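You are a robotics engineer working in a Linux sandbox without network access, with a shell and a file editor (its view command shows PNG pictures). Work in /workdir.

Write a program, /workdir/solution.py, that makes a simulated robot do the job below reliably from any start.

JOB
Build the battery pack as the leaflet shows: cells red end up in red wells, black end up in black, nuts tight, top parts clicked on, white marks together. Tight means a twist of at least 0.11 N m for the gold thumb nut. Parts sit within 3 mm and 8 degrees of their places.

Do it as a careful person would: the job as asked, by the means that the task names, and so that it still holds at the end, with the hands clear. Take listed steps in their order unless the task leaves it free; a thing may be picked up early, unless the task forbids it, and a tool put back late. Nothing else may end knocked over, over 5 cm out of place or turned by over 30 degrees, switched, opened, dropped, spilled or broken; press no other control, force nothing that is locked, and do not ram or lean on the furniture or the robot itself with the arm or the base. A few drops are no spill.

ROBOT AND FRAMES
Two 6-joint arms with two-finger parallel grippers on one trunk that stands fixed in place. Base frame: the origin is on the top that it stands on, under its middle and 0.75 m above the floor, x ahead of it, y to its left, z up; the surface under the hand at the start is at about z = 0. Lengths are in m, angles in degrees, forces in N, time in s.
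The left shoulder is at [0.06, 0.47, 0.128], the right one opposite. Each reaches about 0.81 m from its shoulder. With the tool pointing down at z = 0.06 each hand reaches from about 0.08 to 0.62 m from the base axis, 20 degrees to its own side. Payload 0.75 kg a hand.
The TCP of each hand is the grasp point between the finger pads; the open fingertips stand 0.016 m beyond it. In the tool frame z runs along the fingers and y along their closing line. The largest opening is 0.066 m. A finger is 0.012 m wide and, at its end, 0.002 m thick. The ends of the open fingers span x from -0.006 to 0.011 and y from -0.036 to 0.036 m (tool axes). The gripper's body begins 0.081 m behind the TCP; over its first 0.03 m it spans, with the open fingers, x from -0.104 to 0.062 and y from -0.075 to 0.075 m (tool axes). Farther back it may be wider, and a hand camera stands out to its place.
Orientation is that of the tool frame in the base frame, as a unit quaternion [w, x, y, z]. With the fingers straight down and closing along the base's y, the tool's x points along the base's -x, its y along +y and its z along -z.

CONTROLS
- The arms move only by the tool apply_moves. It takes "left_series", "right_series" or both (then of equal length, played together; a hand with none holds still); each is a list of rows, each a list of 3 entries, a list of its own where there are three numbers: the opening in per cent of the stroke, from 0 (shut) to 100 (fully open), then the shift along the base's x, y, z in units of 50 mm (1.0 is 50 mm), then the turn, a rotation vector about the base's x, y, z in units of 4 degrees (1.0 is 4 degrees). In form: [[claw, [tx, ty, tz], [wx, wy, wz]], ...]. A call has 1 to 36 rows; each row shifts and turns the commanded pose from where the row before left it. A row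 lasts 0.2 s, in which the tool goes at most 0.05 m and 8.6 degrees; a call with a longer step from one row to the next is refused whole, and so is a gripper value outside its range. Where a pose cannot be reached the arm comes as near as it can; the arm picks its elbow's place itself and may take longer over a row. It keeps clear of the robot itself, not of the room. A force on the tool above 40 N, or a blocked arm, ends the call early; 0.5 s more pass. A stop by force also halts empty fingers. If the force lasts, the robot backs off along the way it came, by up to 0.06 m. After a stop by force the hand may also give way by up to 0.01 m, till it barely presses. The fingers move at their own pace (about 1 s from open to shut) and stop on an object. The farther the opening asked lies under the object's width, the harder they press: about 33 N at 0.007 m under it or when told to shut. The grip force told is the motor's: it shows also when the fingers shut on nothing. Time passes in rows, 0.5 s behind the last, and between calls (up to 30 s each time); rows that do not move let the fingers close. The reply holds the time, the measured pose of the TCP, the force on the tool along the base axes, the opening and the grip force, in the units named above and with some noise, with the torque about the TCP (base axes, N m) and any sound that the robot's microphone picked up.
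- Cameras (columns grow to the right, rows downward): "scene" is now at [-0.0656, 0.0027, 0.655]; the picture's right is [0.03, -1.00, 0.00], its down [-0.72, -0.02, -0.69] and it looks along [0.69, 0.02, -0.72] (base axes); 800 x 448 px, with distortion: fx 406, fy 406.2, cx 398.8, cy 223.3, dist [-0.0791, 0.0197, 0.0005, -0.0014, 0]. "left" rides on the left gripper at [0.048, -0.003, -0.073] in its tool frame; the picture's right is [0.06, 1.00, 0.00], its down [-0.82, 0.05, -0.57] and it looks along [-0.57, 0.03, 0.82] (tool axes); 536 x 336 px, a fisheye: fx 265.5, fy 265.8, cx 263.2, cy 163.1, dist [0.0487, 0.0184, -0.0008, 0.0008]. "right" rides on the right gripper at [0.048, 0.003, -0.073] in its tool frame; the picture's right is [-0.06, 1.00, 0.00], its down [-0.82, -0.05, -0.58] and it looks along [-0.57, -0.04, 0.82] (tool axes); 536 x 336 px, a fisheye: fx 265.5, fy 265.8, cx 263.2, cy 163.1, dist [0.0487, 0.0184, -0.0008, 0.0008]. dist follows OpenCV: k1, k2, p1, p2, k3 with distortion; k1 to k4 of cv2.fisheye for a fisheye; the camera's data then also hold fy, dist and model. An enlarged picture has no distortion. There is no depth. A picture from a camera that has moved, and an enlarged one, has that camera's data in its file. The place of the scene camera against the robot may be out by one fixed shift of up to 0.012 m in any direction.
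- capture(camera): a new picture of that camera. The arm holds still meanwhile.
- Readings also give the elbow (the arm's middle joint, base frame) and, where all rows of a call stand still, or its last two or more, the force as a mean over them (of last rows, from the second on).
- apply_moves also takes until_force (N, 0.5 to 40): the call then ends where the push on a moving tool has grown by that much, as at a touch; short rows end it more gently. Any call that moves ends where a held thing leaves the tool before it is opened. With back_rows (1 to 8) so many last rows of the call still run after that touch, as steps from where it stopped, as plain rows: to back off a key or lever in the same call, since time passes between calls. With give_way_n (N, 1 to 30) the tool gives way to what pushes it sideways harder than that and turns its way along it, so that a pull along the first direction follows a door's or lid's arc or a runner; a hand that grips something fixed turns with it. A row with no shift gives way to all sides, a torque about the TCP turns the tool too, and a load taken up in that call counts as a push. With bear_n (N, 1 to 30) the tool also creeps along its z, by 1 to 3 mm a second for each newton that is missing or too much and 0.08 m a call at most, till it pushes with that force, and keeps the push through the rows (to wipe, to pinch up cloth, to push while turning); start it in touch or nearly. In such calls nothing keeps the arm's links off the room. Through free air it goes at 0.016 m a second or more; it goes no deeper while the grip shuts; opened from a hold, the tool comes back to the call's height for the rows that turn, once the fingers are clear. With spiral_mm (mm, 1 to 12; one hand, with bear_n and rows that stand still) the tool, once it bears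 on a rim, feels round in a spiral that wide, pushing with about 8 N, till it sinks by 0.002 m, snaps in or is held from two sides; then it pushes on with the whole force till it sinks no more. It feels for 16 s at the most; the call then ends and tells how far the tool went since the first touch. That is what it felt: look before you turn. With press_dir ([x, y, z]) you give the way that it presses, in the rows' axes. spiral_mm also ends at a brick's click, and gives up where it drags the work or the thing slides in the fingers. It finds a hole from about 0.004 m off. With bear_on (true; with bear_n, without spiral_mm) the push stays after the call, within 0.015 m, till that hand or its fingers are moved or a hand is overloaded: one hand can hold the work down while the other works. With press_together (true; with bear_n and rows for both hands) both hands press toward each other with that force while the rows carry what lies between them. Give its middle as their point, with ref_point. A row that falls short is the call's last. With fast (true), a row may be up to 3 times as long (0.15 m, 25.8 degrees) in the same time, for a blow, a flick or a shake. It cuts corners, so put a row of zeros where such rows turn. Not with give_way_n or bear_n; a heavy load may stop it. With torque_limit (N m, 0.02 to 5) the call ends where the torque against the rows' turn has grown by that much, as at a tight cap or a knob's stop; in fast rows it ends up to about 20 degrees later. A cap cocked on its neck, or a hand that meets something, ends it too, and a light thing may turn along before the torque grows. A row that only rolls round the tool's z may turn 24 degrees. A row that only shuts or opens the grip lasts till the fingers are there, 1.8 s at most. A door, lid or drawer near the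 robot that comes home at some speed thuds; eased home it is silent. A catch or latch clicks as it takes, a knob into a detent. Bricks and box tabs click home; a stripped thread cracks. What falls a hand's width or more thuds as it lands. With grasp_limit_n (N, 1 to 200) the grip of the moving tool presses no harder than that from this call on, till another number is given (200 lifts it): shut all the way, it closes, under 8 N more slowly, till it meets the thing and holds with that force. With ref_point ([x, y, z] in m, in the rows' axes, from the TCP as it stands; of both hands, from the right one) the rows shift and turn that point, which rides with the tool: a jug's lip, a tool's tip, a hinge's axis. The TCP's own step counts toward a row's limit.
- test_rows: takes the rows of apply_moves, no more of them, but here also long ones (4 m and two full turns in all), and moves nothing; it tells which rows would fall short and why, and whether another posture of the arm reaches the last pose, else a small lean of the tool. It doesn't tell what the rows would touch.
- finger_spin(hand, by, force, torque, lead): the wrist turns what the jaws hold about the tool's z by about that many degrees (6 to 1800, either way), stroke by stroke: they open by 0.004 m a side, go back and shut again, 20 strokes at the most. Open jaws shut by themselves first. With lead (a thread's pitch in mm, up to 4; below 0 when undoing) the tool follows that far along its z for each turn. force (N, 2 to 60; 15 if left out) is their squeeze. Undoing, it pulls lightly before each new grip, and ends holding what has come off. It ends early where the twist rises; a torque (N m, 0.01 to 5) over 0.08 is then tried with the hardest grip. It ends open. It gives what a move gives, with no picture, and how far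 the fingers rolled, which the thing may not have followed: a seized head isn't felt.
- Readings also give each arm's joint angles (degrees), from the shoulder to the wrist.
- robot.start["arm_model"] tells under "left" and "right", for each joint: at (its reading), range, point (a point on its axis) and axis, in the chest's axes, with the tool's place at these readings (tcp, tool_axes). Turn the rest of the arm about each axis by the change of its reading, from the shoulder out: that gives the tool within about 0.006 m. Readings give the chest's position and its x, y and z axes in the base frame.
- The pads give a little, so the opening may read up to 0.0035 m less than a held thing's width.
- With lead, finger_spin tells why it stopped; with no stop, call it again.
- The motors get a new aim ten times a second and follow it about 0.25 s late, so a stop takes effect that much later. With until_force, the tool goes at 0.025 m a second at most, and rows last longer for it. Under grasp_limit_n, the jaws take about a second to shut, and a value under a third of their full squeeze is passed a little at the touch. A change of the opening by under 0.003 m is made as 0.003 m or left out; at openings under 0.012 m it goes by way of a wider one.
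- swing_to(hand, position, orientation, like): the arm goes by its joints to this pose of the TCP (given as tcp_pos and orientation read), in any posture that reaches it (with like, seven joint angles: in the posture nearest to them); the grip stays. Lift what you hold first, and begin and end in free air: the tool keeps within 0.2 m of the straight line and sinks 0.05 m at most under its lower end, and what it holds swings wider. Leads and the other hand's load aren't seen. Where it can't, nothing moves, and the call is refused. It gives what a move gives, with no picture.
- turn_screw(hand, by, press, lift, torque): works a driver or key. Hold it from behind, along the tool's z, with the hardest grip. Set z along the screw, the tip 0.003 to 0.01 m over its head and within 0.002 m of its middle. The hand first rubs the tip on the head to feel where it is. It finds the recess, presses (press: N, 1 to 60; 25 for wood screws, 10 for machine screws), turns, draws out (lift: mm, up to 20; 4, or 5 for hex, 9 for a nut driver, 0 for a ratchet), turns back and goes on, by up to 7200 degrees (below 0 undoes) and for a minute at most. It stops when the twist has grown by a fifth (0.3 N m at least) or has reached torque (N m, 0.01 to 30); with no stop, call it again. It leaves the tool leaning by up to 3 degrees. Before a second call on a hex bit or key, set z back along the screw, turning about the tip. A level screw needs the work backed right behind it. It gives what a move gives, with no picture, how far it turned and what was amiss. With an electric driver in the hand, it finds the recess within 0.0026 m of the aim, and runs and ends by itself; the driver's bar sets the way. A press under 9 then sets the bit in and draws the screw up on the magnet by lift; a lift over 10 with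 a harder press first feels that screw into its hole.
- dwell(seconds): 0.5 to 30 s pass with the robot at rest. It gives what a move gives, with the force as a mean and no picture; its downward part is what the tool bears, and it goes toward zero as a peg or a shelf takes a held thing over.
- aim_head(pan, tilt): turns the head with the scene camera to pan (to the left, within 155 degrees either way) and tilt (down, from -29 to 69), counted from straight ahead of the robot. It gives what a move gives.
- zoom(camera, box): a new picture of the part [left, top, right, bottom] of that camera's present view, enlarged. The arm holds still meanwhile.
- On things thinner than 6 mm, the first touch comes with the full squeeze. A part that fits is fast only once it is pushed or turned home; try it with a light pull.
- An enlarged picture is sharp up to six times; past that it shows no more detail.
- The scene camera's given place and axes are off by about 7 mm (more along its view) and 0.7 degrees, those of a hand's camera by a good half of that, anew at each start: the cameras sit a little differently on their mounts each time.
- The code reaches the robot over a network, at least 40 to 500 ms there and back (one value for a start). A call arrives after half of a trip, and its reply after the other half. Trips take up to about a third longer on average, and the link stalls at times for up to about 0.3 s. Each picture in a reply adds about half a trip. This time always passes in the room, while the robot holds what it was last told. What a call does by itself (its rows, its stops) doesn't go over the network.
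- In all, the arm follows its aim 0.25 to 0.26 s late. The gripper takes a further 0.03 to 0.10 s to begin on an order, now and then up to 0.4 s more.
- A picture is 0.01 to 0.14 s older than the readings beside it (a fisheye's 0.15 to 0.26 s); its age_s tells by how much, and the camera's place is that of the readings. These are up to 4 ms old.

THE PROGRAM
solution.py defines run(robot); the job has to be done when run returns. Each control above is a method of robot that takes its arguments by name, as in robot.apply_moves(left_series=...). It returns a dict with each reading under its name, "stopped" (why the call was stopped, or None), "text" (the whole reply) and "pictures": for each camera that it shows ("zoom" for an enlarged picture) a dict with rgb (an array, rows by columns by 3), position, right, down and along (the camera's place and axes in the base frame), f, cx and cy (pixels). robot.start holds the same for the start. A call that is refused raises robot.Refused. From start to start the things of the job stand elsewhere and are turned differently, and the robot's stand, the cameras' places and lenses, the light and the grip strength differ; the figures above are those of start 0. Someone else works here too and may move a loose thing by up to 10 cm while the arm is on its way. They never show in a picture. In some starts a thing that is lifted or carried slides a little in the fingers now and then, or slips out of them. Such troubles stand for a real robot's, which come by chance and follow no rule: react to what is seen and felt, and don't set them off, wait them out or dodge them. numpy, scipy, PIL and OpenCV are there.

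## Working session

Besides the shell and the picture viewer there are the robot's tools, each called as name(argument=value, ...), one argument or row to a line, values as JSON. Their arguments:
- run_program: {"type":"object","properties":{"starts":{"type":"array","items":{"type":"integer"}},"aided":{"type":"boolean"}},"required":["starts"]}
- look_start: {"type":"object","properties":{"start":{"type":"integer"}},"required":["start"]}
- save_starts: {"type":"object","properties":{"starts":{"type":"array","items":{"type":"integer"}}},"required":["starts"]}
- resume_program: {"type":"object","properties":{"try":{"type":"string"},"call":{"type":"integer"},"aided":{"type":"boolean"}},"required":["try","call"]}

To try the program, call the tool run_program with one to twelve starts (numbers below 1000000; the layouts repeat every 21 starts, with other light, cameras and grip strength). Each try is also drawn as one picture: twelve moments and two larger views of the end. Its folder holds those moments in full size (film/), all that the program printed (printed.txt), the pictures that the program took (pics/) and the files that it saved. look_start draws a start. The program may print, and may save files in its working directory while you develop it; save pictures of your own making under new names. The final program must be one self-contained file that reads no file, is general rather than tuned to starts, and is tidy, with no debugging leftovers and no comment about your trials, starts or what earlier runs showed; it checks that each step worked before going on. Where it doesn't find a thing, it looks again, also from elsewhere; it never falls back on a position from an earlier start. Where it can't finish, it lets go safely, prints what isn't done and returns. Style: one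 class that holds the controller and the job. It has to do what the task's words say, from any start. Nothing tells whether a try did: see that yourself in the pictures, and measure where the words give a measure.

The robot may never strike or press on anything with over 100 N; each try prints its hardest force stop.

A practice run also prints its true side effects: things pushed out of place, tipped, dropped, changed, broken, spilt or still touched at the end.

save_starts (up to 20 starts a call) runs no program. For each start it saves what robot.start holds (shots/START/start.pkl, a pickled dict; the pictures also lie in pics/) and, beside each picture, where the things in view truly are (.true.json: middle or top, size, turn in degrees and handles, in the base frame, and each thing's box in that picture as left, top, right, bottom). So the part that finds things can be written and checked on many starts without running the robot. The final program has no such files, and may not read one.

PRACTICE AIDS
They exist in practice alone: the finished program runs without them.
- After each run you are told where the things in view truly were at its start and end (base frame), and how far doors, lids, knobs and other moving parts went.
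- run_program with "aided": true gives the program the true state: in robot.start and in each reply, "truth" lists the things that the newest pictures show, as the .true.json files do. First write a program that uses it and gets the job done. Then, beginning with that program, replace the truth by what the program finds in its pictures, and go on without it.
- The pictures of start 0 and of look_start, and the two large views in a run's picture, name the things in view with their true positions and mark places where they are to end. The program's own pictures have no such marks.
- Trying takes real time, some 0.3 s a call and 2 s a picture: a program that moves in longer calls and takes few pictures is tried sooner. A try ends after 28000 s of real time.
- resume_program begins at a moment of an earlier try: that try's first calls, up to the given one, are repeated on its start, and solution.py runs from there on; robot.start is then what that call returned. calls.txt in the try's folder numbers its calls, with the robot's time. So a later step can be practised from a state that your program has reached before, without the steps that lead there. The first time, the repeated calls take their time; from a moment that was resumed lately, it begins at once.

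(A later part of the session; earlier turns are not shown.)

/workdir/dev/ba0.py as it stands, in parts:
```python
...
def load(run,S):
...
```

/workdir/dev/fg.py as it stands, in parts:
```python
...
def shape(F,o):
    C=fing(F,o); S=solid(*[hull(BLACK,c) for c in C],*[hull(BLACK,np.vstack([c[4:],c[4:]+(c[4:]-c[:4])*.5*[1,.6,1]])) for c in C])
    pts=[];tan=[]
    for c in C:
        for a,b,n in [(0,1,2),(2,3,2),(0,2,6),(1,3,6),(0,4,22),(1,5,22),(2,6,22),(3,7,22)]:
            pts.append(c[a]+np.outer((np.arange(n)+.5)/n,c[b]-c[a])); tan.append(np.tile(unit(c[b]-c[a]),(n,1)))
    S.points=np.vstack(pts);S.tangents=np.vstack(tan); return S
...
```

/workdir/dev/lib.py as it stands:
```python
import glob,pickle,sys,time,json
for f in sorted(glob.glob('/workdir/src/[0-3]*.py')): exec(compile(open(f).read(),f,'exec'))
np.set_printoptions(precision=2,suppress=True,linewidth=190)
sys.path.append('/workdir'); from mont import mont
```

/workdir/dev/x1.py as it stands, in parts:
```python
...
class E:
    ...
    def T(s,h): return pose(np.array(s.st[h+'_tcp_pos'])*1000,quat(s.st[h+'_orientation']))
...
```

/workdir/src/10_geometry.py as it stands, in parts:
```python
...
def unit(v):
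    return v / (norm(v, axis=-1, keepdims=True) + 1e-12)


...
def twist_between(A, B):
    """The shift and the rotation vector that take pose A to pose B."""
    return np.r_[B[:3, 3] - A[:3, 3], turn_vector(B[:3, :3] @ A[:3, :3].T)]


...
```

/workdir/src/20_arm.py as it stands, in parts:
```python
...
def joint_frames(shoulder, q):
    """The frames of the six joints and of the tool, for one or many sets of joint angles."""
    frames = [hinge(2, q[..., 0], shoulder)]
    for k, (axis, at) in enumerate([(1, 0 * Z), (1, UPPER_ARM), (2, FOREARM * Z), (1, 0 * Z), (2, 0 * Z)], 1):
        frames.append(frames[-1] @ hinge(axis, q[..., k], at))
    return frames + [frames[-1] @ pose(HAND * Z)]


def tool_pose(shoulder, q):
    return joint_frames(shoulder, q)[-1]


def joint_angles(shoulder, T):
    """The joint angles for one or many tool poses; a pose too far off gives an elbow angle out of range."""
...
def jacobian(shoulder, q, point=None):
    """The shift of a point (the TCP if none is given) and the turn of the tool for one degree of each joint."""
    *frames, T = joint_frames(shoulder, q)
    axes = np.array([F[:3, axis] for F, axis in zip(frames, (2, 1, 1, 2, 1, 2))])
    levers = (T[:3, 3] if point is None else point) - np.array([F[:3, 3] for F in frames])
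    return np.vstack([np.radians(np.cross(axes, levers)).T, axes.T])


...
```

run_program(
  starts=[1,7],
)

```text
start 1: the program ran to its end; ended at 391 s after 186 calls; force stops 0; side effects: none; picture: runs/008_start1/film.png
truly, at the start (base frame, m): pack cell middle [0.625, -0.14, 0.038], turned 90.0 degrees; pack cell middle [0.625, -0.195, 0.038], turned 90.0 degrees; pack cell middle [0.622, -0.354, 0.038], turned 45.0 degrees; pack cell middle [0.48, -0.1, 0.038], turned -65.0 degrees; pack cell middle [0.565, -0.195, 0.038], turned 90.0 degrees; pack cell middle [0.552, -0.33, 0.038], turned -171.0 degrees; cell spacer frame middle [0.465, -0.22, 0.022], turned 90.0 degrees; cell link middle [0.648, 0.163, 0.016], turned 125.0 degrees; cell link middle [0.593, 0.252, 0.016], turned 163.0 degrees; cell link middle [0.597, 0.339, 0.016], turned -26.0 degrees; pack cover middle [0.547, 0.455, 0.017], turned -7.0 degrees; gold thumb nut middle [0.629, -0.306, 0.012], turned 114.0 degrees; gold thumb nut middle [0.587, 0.401, 0.012], turned -133.0 degrees; balance module middle [0.457, -0.029, 0.011], turned 80.0 degrees; green plug-in fuse middle [0.54, 0.28, 0.021], turned 90.0 degrees; yellow dust cap middle [0.539, 0.37, 0.013], turned -99.0 degrees
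truly, at the end (base frame, m): pack cell middle [0.625, -0.14, 0.038], turned 90.0 degrees; pack cell middle [0.625, -0.195, 0.038], turned 90.0 degrees; pack cell middle [0.622, -0.354, 0.038], turned 45.0 degrees; pack cell middle [0.48, -0.1, 0.038], turned -65.0 degrees; pack cell middle [0.565, -0.195, 0.038], turned 90.0 degrees; pack cell middle [0.552, -0.33, 0.038], turned -171.0 degrees; cell spacer frame middle [0.465, -0.22, 0.022], turned 90.0 degrees; cell link middle [0.648, 0.163, 0.016], turned 125.0 degrees; cell link middle [0.593, 0.252, 0.016], turned 163.0 degrees; cell link middle [0.597, 0.339, 0.016], turned -26.0 degrees; pack cover middle [0.547, 0.455, 0.017], turned -7.0 degrees; gold thumb nut middle [0.629, -0.306, 0.012], turned 114.0 degrees; gold thumb nut middle [0.587, 0.401, 0.012], turned -133.0 degrees; balance module middle [0.457, -0.029, 0.011], turned 80.0 degrees; green plug-in fuse middle [0.54, 0.28, 0.021], turned 90.0 degrees; yellow dust cap middle [0.539, 0.37, 0.013], turned -99.0 degrees

start 7: the program ran to its end; ended at 406 s after 186 calls; force stops 0; side effects: none; picture: runs/008_start7/film.png
truly, at the start (base frame, m): pack cell middle [0.625, -0.14, 0.038], turned 90.0 degrees; pack cell middle [0.625, -0.195, 0.038], turned 90.0 degrees; pack cell middle [0.635, -0.3, 0.038], turned 167.0 degrees; pack cell middle [0.451, 0.029, 0.038], turned -19.0 degrees; pack cell middle [0.565, -0.195, 0.038], turned 90.0 degrees; pack cell middle [0.53, -0.327, 0.038], turned 51.0 degrees; cell spacer frame middle [0.465, -0.22, 0.022], turned 90.0 degrees; cell link middle [0.435, 0.137, 0.016], turned -55.0 degrees; cell link middle [0.564, 0.24, 0.016], turned -102.0 degrees; cell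 link middle [0.592, 0.325, 0.016], turned 22.0 degrees; pack cover middle [0.417, 0.318, 0.022], turned -80.0 degrees; gold thumb nut middle [0.633, -0.366, 0.012], turned 167.0 degrees; gold thumb nut middle [0.575, 0.459, 0.009], turned 125.0 degrees; balance module middle [0.656, 0.129, 0.011], turned -95.0 degrees; green plug-in fuse middle [0.663, 0.36, 0.011], turned -68.0 degrees; yellow dust cap middle [0.508, 0.416, 0.013], turned 147.0 degrees
truly, at the end (base frame, m): pack cell middle [0.625, -0.14, 0.038], turned 90.0 degrees; pack cell middle [0.625, -0.195, 0.038], turned 90.0 degrees; pack cell middle [0.635, -0.3, 0.038], turned 167.0 degrees; pack cell middle [0.451, 0.029, 0.038], turned -19.0 degrees; pack cell middle [0.565, -0.195, 0.038], turned 90.0 degrees; pack cell middle [0.53, -0.327, 0.038], turned 51.0 degrees; cell spacer frame middle [0.465, -0.22, 0.022], turned 90.0 degrees; cell link middle [0.435, 0.137, 0.016], turned -55.0 degrees; cell link middle [0.564, 0.24, 0.016], turned -102.0 degrees; cell link middle [0.592, 0.325, 0.016], turned 22.0 degrees; pack cover middle [0.417, 0.318, 0.022], turned -80.0 degrees; gold thumb nut middle [0.633, -0.366, 0.012], turned 167.0 degrees; gold thumb nut middle [0.575, 0.459, 0.009], turned 125.0 degrees; balance module middle [0.656, 0.129, 0.011], turned -95.0 degrees; green plug-in fuse middle [0.663, 0.36, 0.011], turned -68.0 degrees; yellow dust cap middle [0.508, 0.416, 0.013], turned 147.0 degrees
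```

```bash
cd /workdir/dev; cat > a5.py <<'EOF'
from lib import *
SH={'left':np.array([60,470,128.]),'right':np.array([60,-470,128.])}
def qr(d,h):
    j=d[h+'_joint angles']; return np.array([j[0],j[1],j[3],j[4],j[5],j[6]])*([-1,1,1,-1,1,-1] if h=='left' else 1)
def feats(h,q):
    F=joint_frames(SH[h],q); ax=np.array([f[:3,a] for f,a in zip(F,(2,1,1,2,1,2))]); T=F[-1]
    t=lambda j,v: np.cross(v,[0,0,-1])@ax[j]
    up=unit(F[2][:3,3]-F[1][:3,3]); fo=F[2][:3,2]
    return [[1],[1,t(1,up),t(1,fo),t(1,T[:3,2])],[1,t(2,fo),t(2,T[:3,2])],[1,t(3,T[:3,2]),t(3,T[:3,0])],[1,t(4,T[:3,2]),t(4,T[:3,0])],[1,t(5,T[:3,0])]]
for run in (1,7):
  L=pickle.load(open(f'../runs/008_start{run}/log.pkl','rb'))
  for h in ('left','right'):
   for tag in ('arrive','wiggle'):
    D=[d for d in L if d['tag']==tag and d.get('h')==h]; s=''
    E=np.array([joint_angles(SH[h],d['cmd'][h])-qr(d,h) for d in D]); G=[feats(h,qr(d,h)) for d in D]
    for j in range(6):
        A=np.array([[d['sign'][j]]+g[j] for d,g in zip(D,G)]); x=np.linalg.solve(A.T@A+.01*np.eye(A.shape[1]),A.T@E[:,j]); s+=f' |{x} ±{np.std(E[:,j]-A@x):.2f}'
    print(run,h[0],tag[0],s)
    if run==1 and tag=='arrive':
        tw=np.array([twist_between(tool_pose(SH[h],qr(d,h)),d['cmd'][h]) for d in D]); print('   drift',tw[:10].mean(0),tw[10:20].mean(0),tw[20:].mean(0))
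EOF
python3 a5.py
```

```text
1 l a  |[-0.07 -0.42] ±0.32 |[ 0.68 -0.47 -1.53  0.67  0.21] ±0.66 |[ 0.3  -0.46  0.29 -1.04] ±1.12 |[ 0.26  0.45  0.76 -0.17] ±0.50 |[-0.15 -0.9  -0.44 -1.08] ±0.95 |[ 0.09 -0.39  0.34] ±0.52
   drift [ 1.09 -1.49  6.92  0.01 -1.53  0.09] [ 2.99 -2.75  8.19  0.1  -1.27  0.02] [ 3.43 -1.95  8.03  0.28 -1.64 -0.02]
1 l w  |[-0.09 -0.4 ] ±0.31 |[ 0.57 -0.22 -1.44  0.33  0.34] ±0.59 |[ 0.15 -0.05 -0.17 -1.05] ±1.02 |[ 0.16  0.42  0.72 -0.2 ] ±0.53 |[-0.31 -0.88 -0.05 -0.87] ±0.90 |[-0.   -0.61  0.63] ±0.56
1 r a  |[0.   0.02] ±0.29 |[ 0.6   2.35 -0.5  -2.56 -0.43] ±0.43 |[ 0.73 -0.51  0.32 -0.67] ±0.75 |[ 0.25  0.39 -0.11 -0.98] ±0.28 |[ 0.39 -0.46 -0.42 -0.76] ±0.62 |[ 0.2  -0.05  0.65] ±0.38
   drift [-0.46  0.52  3.7   0.35 -0.51  0.12] [-0.05  0.91  4.97  0.23 -0.57  0.08] [ 1.39  1.18  9.41  0.43 -1.23  0.15]
1 r w  |[-0.01  0.02] ±0.28 |[ 0.48  2.73 -0.54 -3.02 -0.1 ] ±0.42 |[ 0.51 -1.3   1.11 -0.36] ±0.64 |[ 0.14  0.4  -0.21 -1.  ] ±0.27 |[ 0.16 -0.51 -0.67 -0.84] ±0.56 |[ 0.06 -0.32  0.83] ±0.43
7 l a  |[-0.09 -0.32] ±0.29 |[ 0.66 -0.04 -1.13  0.05  0.14] ±0.53 |[ 0.47 -0.78  0.6  -0.73] ±0.85 |[ 0.31  0.42  0.64 -0.32] ±0.63 |[-0.06 -0.93 -0.05 -0.94] ±0.85 |[ 0.09 -0.45  0.74] ±0.63
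7 l w  |[-0.08 -0.33] ±0.27 |[ 0.55 -0.11 -1.04  0.04  0.32] ±0.51 |[ 0.22 -0.6   0.51 -0.99] ±0.82 |[ 0.13  0.39  0.64 -0.25] ±0.53 |[-0.31 -0.97  0.12 -0.91] ±0.81 |[-0.02 -0.6   0.67] ±0.54
7 r a  |[ 0.03 -0.04] ±0.37 |[ 0.65  1.1  -1.31 -1.05 -0.76] ±0.35 |[ 0.41 -0.27  0.37 -0.81] ±0.51 |[ 0.25  0.35  0.02 -0.97] ±0.29 |[ 0.35 -0.73 -0.41 -0.98] ±0.42 |[ 0.18 -0.06  0.96] ±0.43
7 r w  |[ 0.03 -0.04] ±0.35 |[ 0.54  1.22 -1.19 -1.27 -0.5 ] ±0.37 |[ 0.35 -0.12  0.19 -0.81] ±0.50 |[ 0.14  0.36 -0.02 -1.01] ±0.30 |[ 0.19 -0.78 -0.54 -1.2 ] ±0.44 |[ 0.04 -0.29  0.68] ±0.41
```

```bash
cd /workdir/dev; cat > a6.py <<'EOF'
exec(open('a5.py').read().split('for run')[0])
np.set_printoptions(precision=1,floatmode='fixed')
Ls=[pickle.load(open(f'../runs/008_start{run}/log.pkl','rb')) for run in (1,7)]
h='left'
Ds=[[d for d in L if d['tag']=='arrive' and d.get('h')==h] for L in Ls]
for a,b in list(zip(*Ds))[:22]:
    print(qr(a,h).round().astype(int),''.join('+' if s>0 else '-' for s in a['sign']),joint_angles(SH[h],a['cmd'][h])-qr(a,h),joint_angles(SH[h],b['cmd'][h])-qr(b,h),twist_between(tool_pose(SH[h],qr(a,h)),a['cmd'][h]))
print(Ds[0][3]['text'])
EOF
python3 a6.py
```

```text
[-21  33  47  -8  90  34] ----++ [-0.5 -2.2  0.3  0.8 -0.9 -0.2] [-0.2 -1.5 -0.7  0.9 -0.5 -0.2] [-1.9 -1.2 18.8 -0.2 -2.8 -0.1]
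[-11   7 100  -9  70 124] -+-++- [-0.2 -0.4  0.2 -0.2 -1.6  0.1] [-0.0 -0.4  0.6 -0.1 -1.9  0.1] [ 4.1 -2.6  1.8 -0.4 -1.7 -0.0]
[-23  32  55  12  87 -59] --+-++ [ 0.0 -1.1 -0.9 -0.2  0.8  0.2] [ 0.0 -1.0 -0.7 -0.1  0.8  0.0] [-1.0  0.3 14.5 -0.6 -1.0  0.0]
[  6  20  78 -19  78  37] +++++- [-0.5  0.2 -0.0  1.0 -0.2 -0.6] [-0.5  0.3 -0.0  1.1 -0.5 -0.6] [ 0.2 -1.0 -2.6  0.9  0.3 -0.0]
[ -27   42   46   39  102 -130] ---+-- [ 0.2 -1.4 -1.1 -0.4 -0.5 -0.3] [ 0.2 -1.4 -1.5 -0.5 -0.2 -0.3] [ 2.9 -0.3 16.7 -1.7 -2.6  0.1]
[  5 -13 124 -44  44  40] ++++-+ [-1.1  0.4  0.0  1.4 -1.5 -1.2] [-0.9 -0.1  0.4  1.6 -1.4 -1.5] [ 2.2 -2.1 -4.0  1.1  0.0  0.2]
[  0  16  71 -20  73  80] ++++-+ [-0.6 -0.3  1.1  0.9 -2.4 -0.2] [-0.5 -0.4  1.3  0.6 -2.3 -0.3] [ 3.5 -1.7 -2.3  0.8 -1.5  0.4]
[-16  15  69 -16  76  71] -++++- [-0.4 -0.3  1.4  0.7 -1.9 -0.2] [-0.5 -0.3  0.9  0.9 -1.2 -0.5] [ 1.4 -1.5 -4.4  0.3 -0.9  0.3]
[ -6  43  34  -8 103 108] --+-+- [-0.3 -3.7  3.7  0.0 -2.9  0.1] [-0.1 -3.3  2.9  0.1 -2.6 -0.0] [-2.3 -2.7 15.1 -0.3 -2.8  0.0]
[-20  32  63  -2  72  30] --++-+ [-0.5 -1.5 -0.1  1.2 -0.7 -0.6] [-0.5 -1.2 -0.6  1.6 -0.5 -0.9] [ 1.8 -2.1 15.7  0.2 -2.5 -0.0]
[-7 28 64  1 70 40] -----+ [-0.5 -2.1  0.6  0.8 -1.6 -0.6] [-0.6 -1.7 -0.3  1.2 -1.2 -0.8] [ 1.4 -2.5 18.8  0.2 -3.2  0.0]
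[-13   0 103  -3  48 -16] ++-+-- [-0.6  0.7 -1.3  1.4 -0.1 -1.4] [-0.5  0.9 -1.4  1.1 -0.0 -1.2] [ 6.0 -2.8  3.1  0.5 -0.8  0.3]
[  1  12  69   2  99 -48] ++++-+ [-0.5  0.8 -0.3  0.4  0.0 -0.2] [-0.5  0.7 -0.2  0.1 -0.1 -0.3] [ 2.4 -1.8 -4.1  0.4  0.5 -0.2]
[ -16   24   66   21   83 -102] +-++++ [-0.1 -1.0 -0.9 -0.3  0.6  0.2] [-0.1 -1.0 -0.6 -0.5  0.5  0.3] [-1.0 -1.5 13.4 -0.6 -1.1 -0.0]
[ -9  -3 108  10  63 -71] ------ [-0.6  0.1 -1.7 -0.1  0.2 -0.4] [-0.1 -0.2 -1.6 -0.3  0.3 -0.1] [ 6.7 -5.4  8.8 -0.4 -1.4 -0.1]
[-19   5 108   8  30 -26] ++-++- [-0.3  0.7 -1.5  1.4  0.4 -1.3] [-0.3  1.0 -1.7  1.8  0.7 -1.7] [ 6.0 -2.5  4.4  0.3 -0.7  0.2]
[-14  19  67  -6  70  -4] -+++-+ [-0.6  0.7 -0.9  1.1  0.3 -0.6] [-0.5  0.4 -0.3  1.0 -0.3 -0.5] [ 2.1 -2.8 -0.6  0.8 -0.1  0.0]
[-25  19  82  16  79 -63] +----- [ 0.1 -0.7 -1.5 -0.2  0.2 -0.1] [-0.0 -0.6 -1.5 -0.1  0.2 -0.1] [ 4.8 -2.2 13.2 -1.0 -1.8  0.2]
[ -2  25  55   7  80 -74] --++-+ [-0.1 -0.7 -1.5 -0.0  0.6  0.4] [ 0.1 -1.3 -0.2 -0.0 -0.0  0.2] [ 0.1 -0.7 15.2  0.1 -1.5 -0.4]
[ -5   0  94 -21  71  54] +--+++ [-1.4 -1.2 -0.1  1.3 -1.6 -1.1] [-0.8 -0.8 -0.9  1.2 -0.7 -0.8] [ 1.5 -5.3  9.8  0.8 -2.6  0.2]
[-25  25  59  -1  91   0] ++++-+ [-0.2  1.4 -1.9  0.8  0.7  0.2] [-0.4  0.7 -0.7  1.1 -0.0 -0.1] [ 4.9 -1.5 -1.6  0.8 -0.2 -0.4]
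[-15  21  85  28  49   0] --++++ [-0.5 -0.6 -1.3  1.5  1.0 -0.9] [-0.7 -1.1 -0.3  1.8  0.5 -1.7] [ 3.3 -0.5 14.9  0.8 -1.6  0.4]
t: 222.8
left_tcp_pos: [0.535, 0.4551, 0.1583]
left_orientation: [0.087, 0.236, 0.958, -0.137]
left_wrist_force: [0.6, 0.0, 3.8]
left_moment: [-0.01, -0.28, 0.14]
left_opening: 0.066
left_gripper_force: 0.0
left_joint angles: [-5.8, 20.2, 0.0, 77.7, 18.6, 78.4, -36.7]
left_elbow: [0.2189, 0.4861, 0.3891]
right_tcp_pos: [0.3322, -0.6185, 0.2596]
right_orientation: [-0.003, 0.257, 0.966, -0.002]
right_wrist_force: [2.5, -1.0, 0.3]
right_moment: [0.01, -0.09, 0.02]
right_opening: 0.066
right_gripper_force: 0.0
right_joint angles: [-28.4, -9.0, 0.0, 94.0, -0.3, 95.3, 1.3]
right_elbow: [0.071, -0.476, 0.4341]
left joints allow a turn about the tool's z of: [130.0, -210.0]
chest position: [0.0002, 0.0001, 0.128]
chest axes: [[1.0, 0.0, 0.0], [0.0, 1.0, 0.0], [0.0, 0.0, 1.0]]
head pan, tilt: [15.1, 38.5]
```

```bash
cd /workdir/dev; cat > a6.py <<'EOF'
exec(open('a5.py').read().split('for run')[0])
import scipy.linalg as sl
for run in (1,7):
  L=pickle.load(open(f'../runs/008_start{run}/log.pkl','rb'))
  for h in ('left','right'):
   for tag in ('arrive','wiggle'):
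    D=[d for d in L if d['tag']==tag and d.get('h')==h]; A=[];b=[]
    for d in D:
        q=qr(d,h); qc=joint_angles(SH[h],d['cmd'][h]); g=feats(h,q); Ji=np.linalg.inv(jacobian(SH[h],qc))
        B=sl.block_diag(*[np.array([[d['sign'][j]]+g[j][1:]],float) for j in range(6)])
        A.append(np.c_[B,-Ji[:,:3],-Ji[:,3:]@d['cmd'][h][:3,:3]]); b.append(qc-q)
    A=np.vstack(A);b=np.concatenate(b); x=np.linalg.solve(A.T@A+.003*np.eye(A.shape[1]),A.T@b)
    print(run,h[0],tag[0],*np.split(x,[1,5,8,11,14,16]),'sd',(b-A@x).reshape(-1,6).std(0))
EOF
python3 a6.py
```

```text
1 l a [-0.01] [ 0.75 -1.26  0.05 -0.34] [ 0.28 -0.91 -0.  ] [ 0.13 -0.36  0.24] [ 0.19 -0.74 -0.09] [ 0.11 -0.27] [ 0.36  1.37  4.32  0.78 -0.68 -0.17] sd [0.2  0.29 0.43 0.15 0.3  0.23]
1 l w [-0.02] [ 0.63 -1.24 -0.03 -0.16] [ 0.13 -0.85 -0.13] [ 0.02 -0.37  0.16] [ 0.02 -0.4   0.08] [0.01 0.07] [ 0.26  1.56  3.98  0.76 -0.62  0.04] sd [0.16 0.25 0.39 0.11 0.2  0.2 ]
1 r a [-0.] [ 0.67 -0.69 -0.69 -0.73] [ 0.47 -0.27  0.1 ] [ 0.15 -0.55  0.12] [0.26 0.25 0.36] [0.14 0.04] [-0.24 -0.74  5.39  0.49 -0.96 -0.08] sd [0.16 0.24 0.5  0.13 0.36 0.23]
1 r w [-0.01] [ 0.54 -0.73 -0.67 -0.42] [ 0.26 -0.37  0.45] [ 0.04 -0.66  0.1 ] [ 0.03 -0.2   0.31] [-0.    0.22] [ 0.23 -0.87  5.21  0.54 -0.97  0.21] sd [0.14 0.18 0.35 0.07 0.25 0.21]
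7 l a [-0.02] [ 0.73 -0.97 -0.29 -0.37] [ 0.47 -0.67  0.04] [ 0.19 -0.37  0.05] [ 0.25 -0.34 -0.  ] [0.11 0.19] [-0.62  1.32  4.79  0.74 -0.62 -0.05] sd [0.14 0.24 0.29 0.17 0.17 0.2 ]
7 l w [-0.02] [ 0.61 -0.84 -0.42 -0.19] [ 0.22 -0.65 -0.23] [ 0.02 -0.18  0.09] [-0.01 -0.1  -0.08] [-0.01  0.18] [-0.81  1.13  5.24  0.7  -0.56  0.16] sd [0.12 0.21 0.26 0.11 0.19 0.23]
7 r a [0.02] [ 0.71 -0.99 -0.18 -1.02] [ 0.22 -0.77  0.5 ] [ 0.16 -0.35  0.12] [ 0.23 -0.02  0.25] [0.12 0.28] [ 1.76  0.3   5.08  0.46 -0.96 -0.14] sd [0.16 0.17 0.19 0.14 0.19 0.19]
7 r w [0.02] [ 0.59 -0.97 -0.29 -0.79] [ 0.15 -0.73  0.43] [ 0.05 -0.38  0.08] [ 0.06 -0.23  0.03] [-0.02 -0.02] [ 1.54  0.19  5.33  0.5  -0.95  0.07] sd [0.12 0.14 0.18 0.11 0.13 0.21]
```

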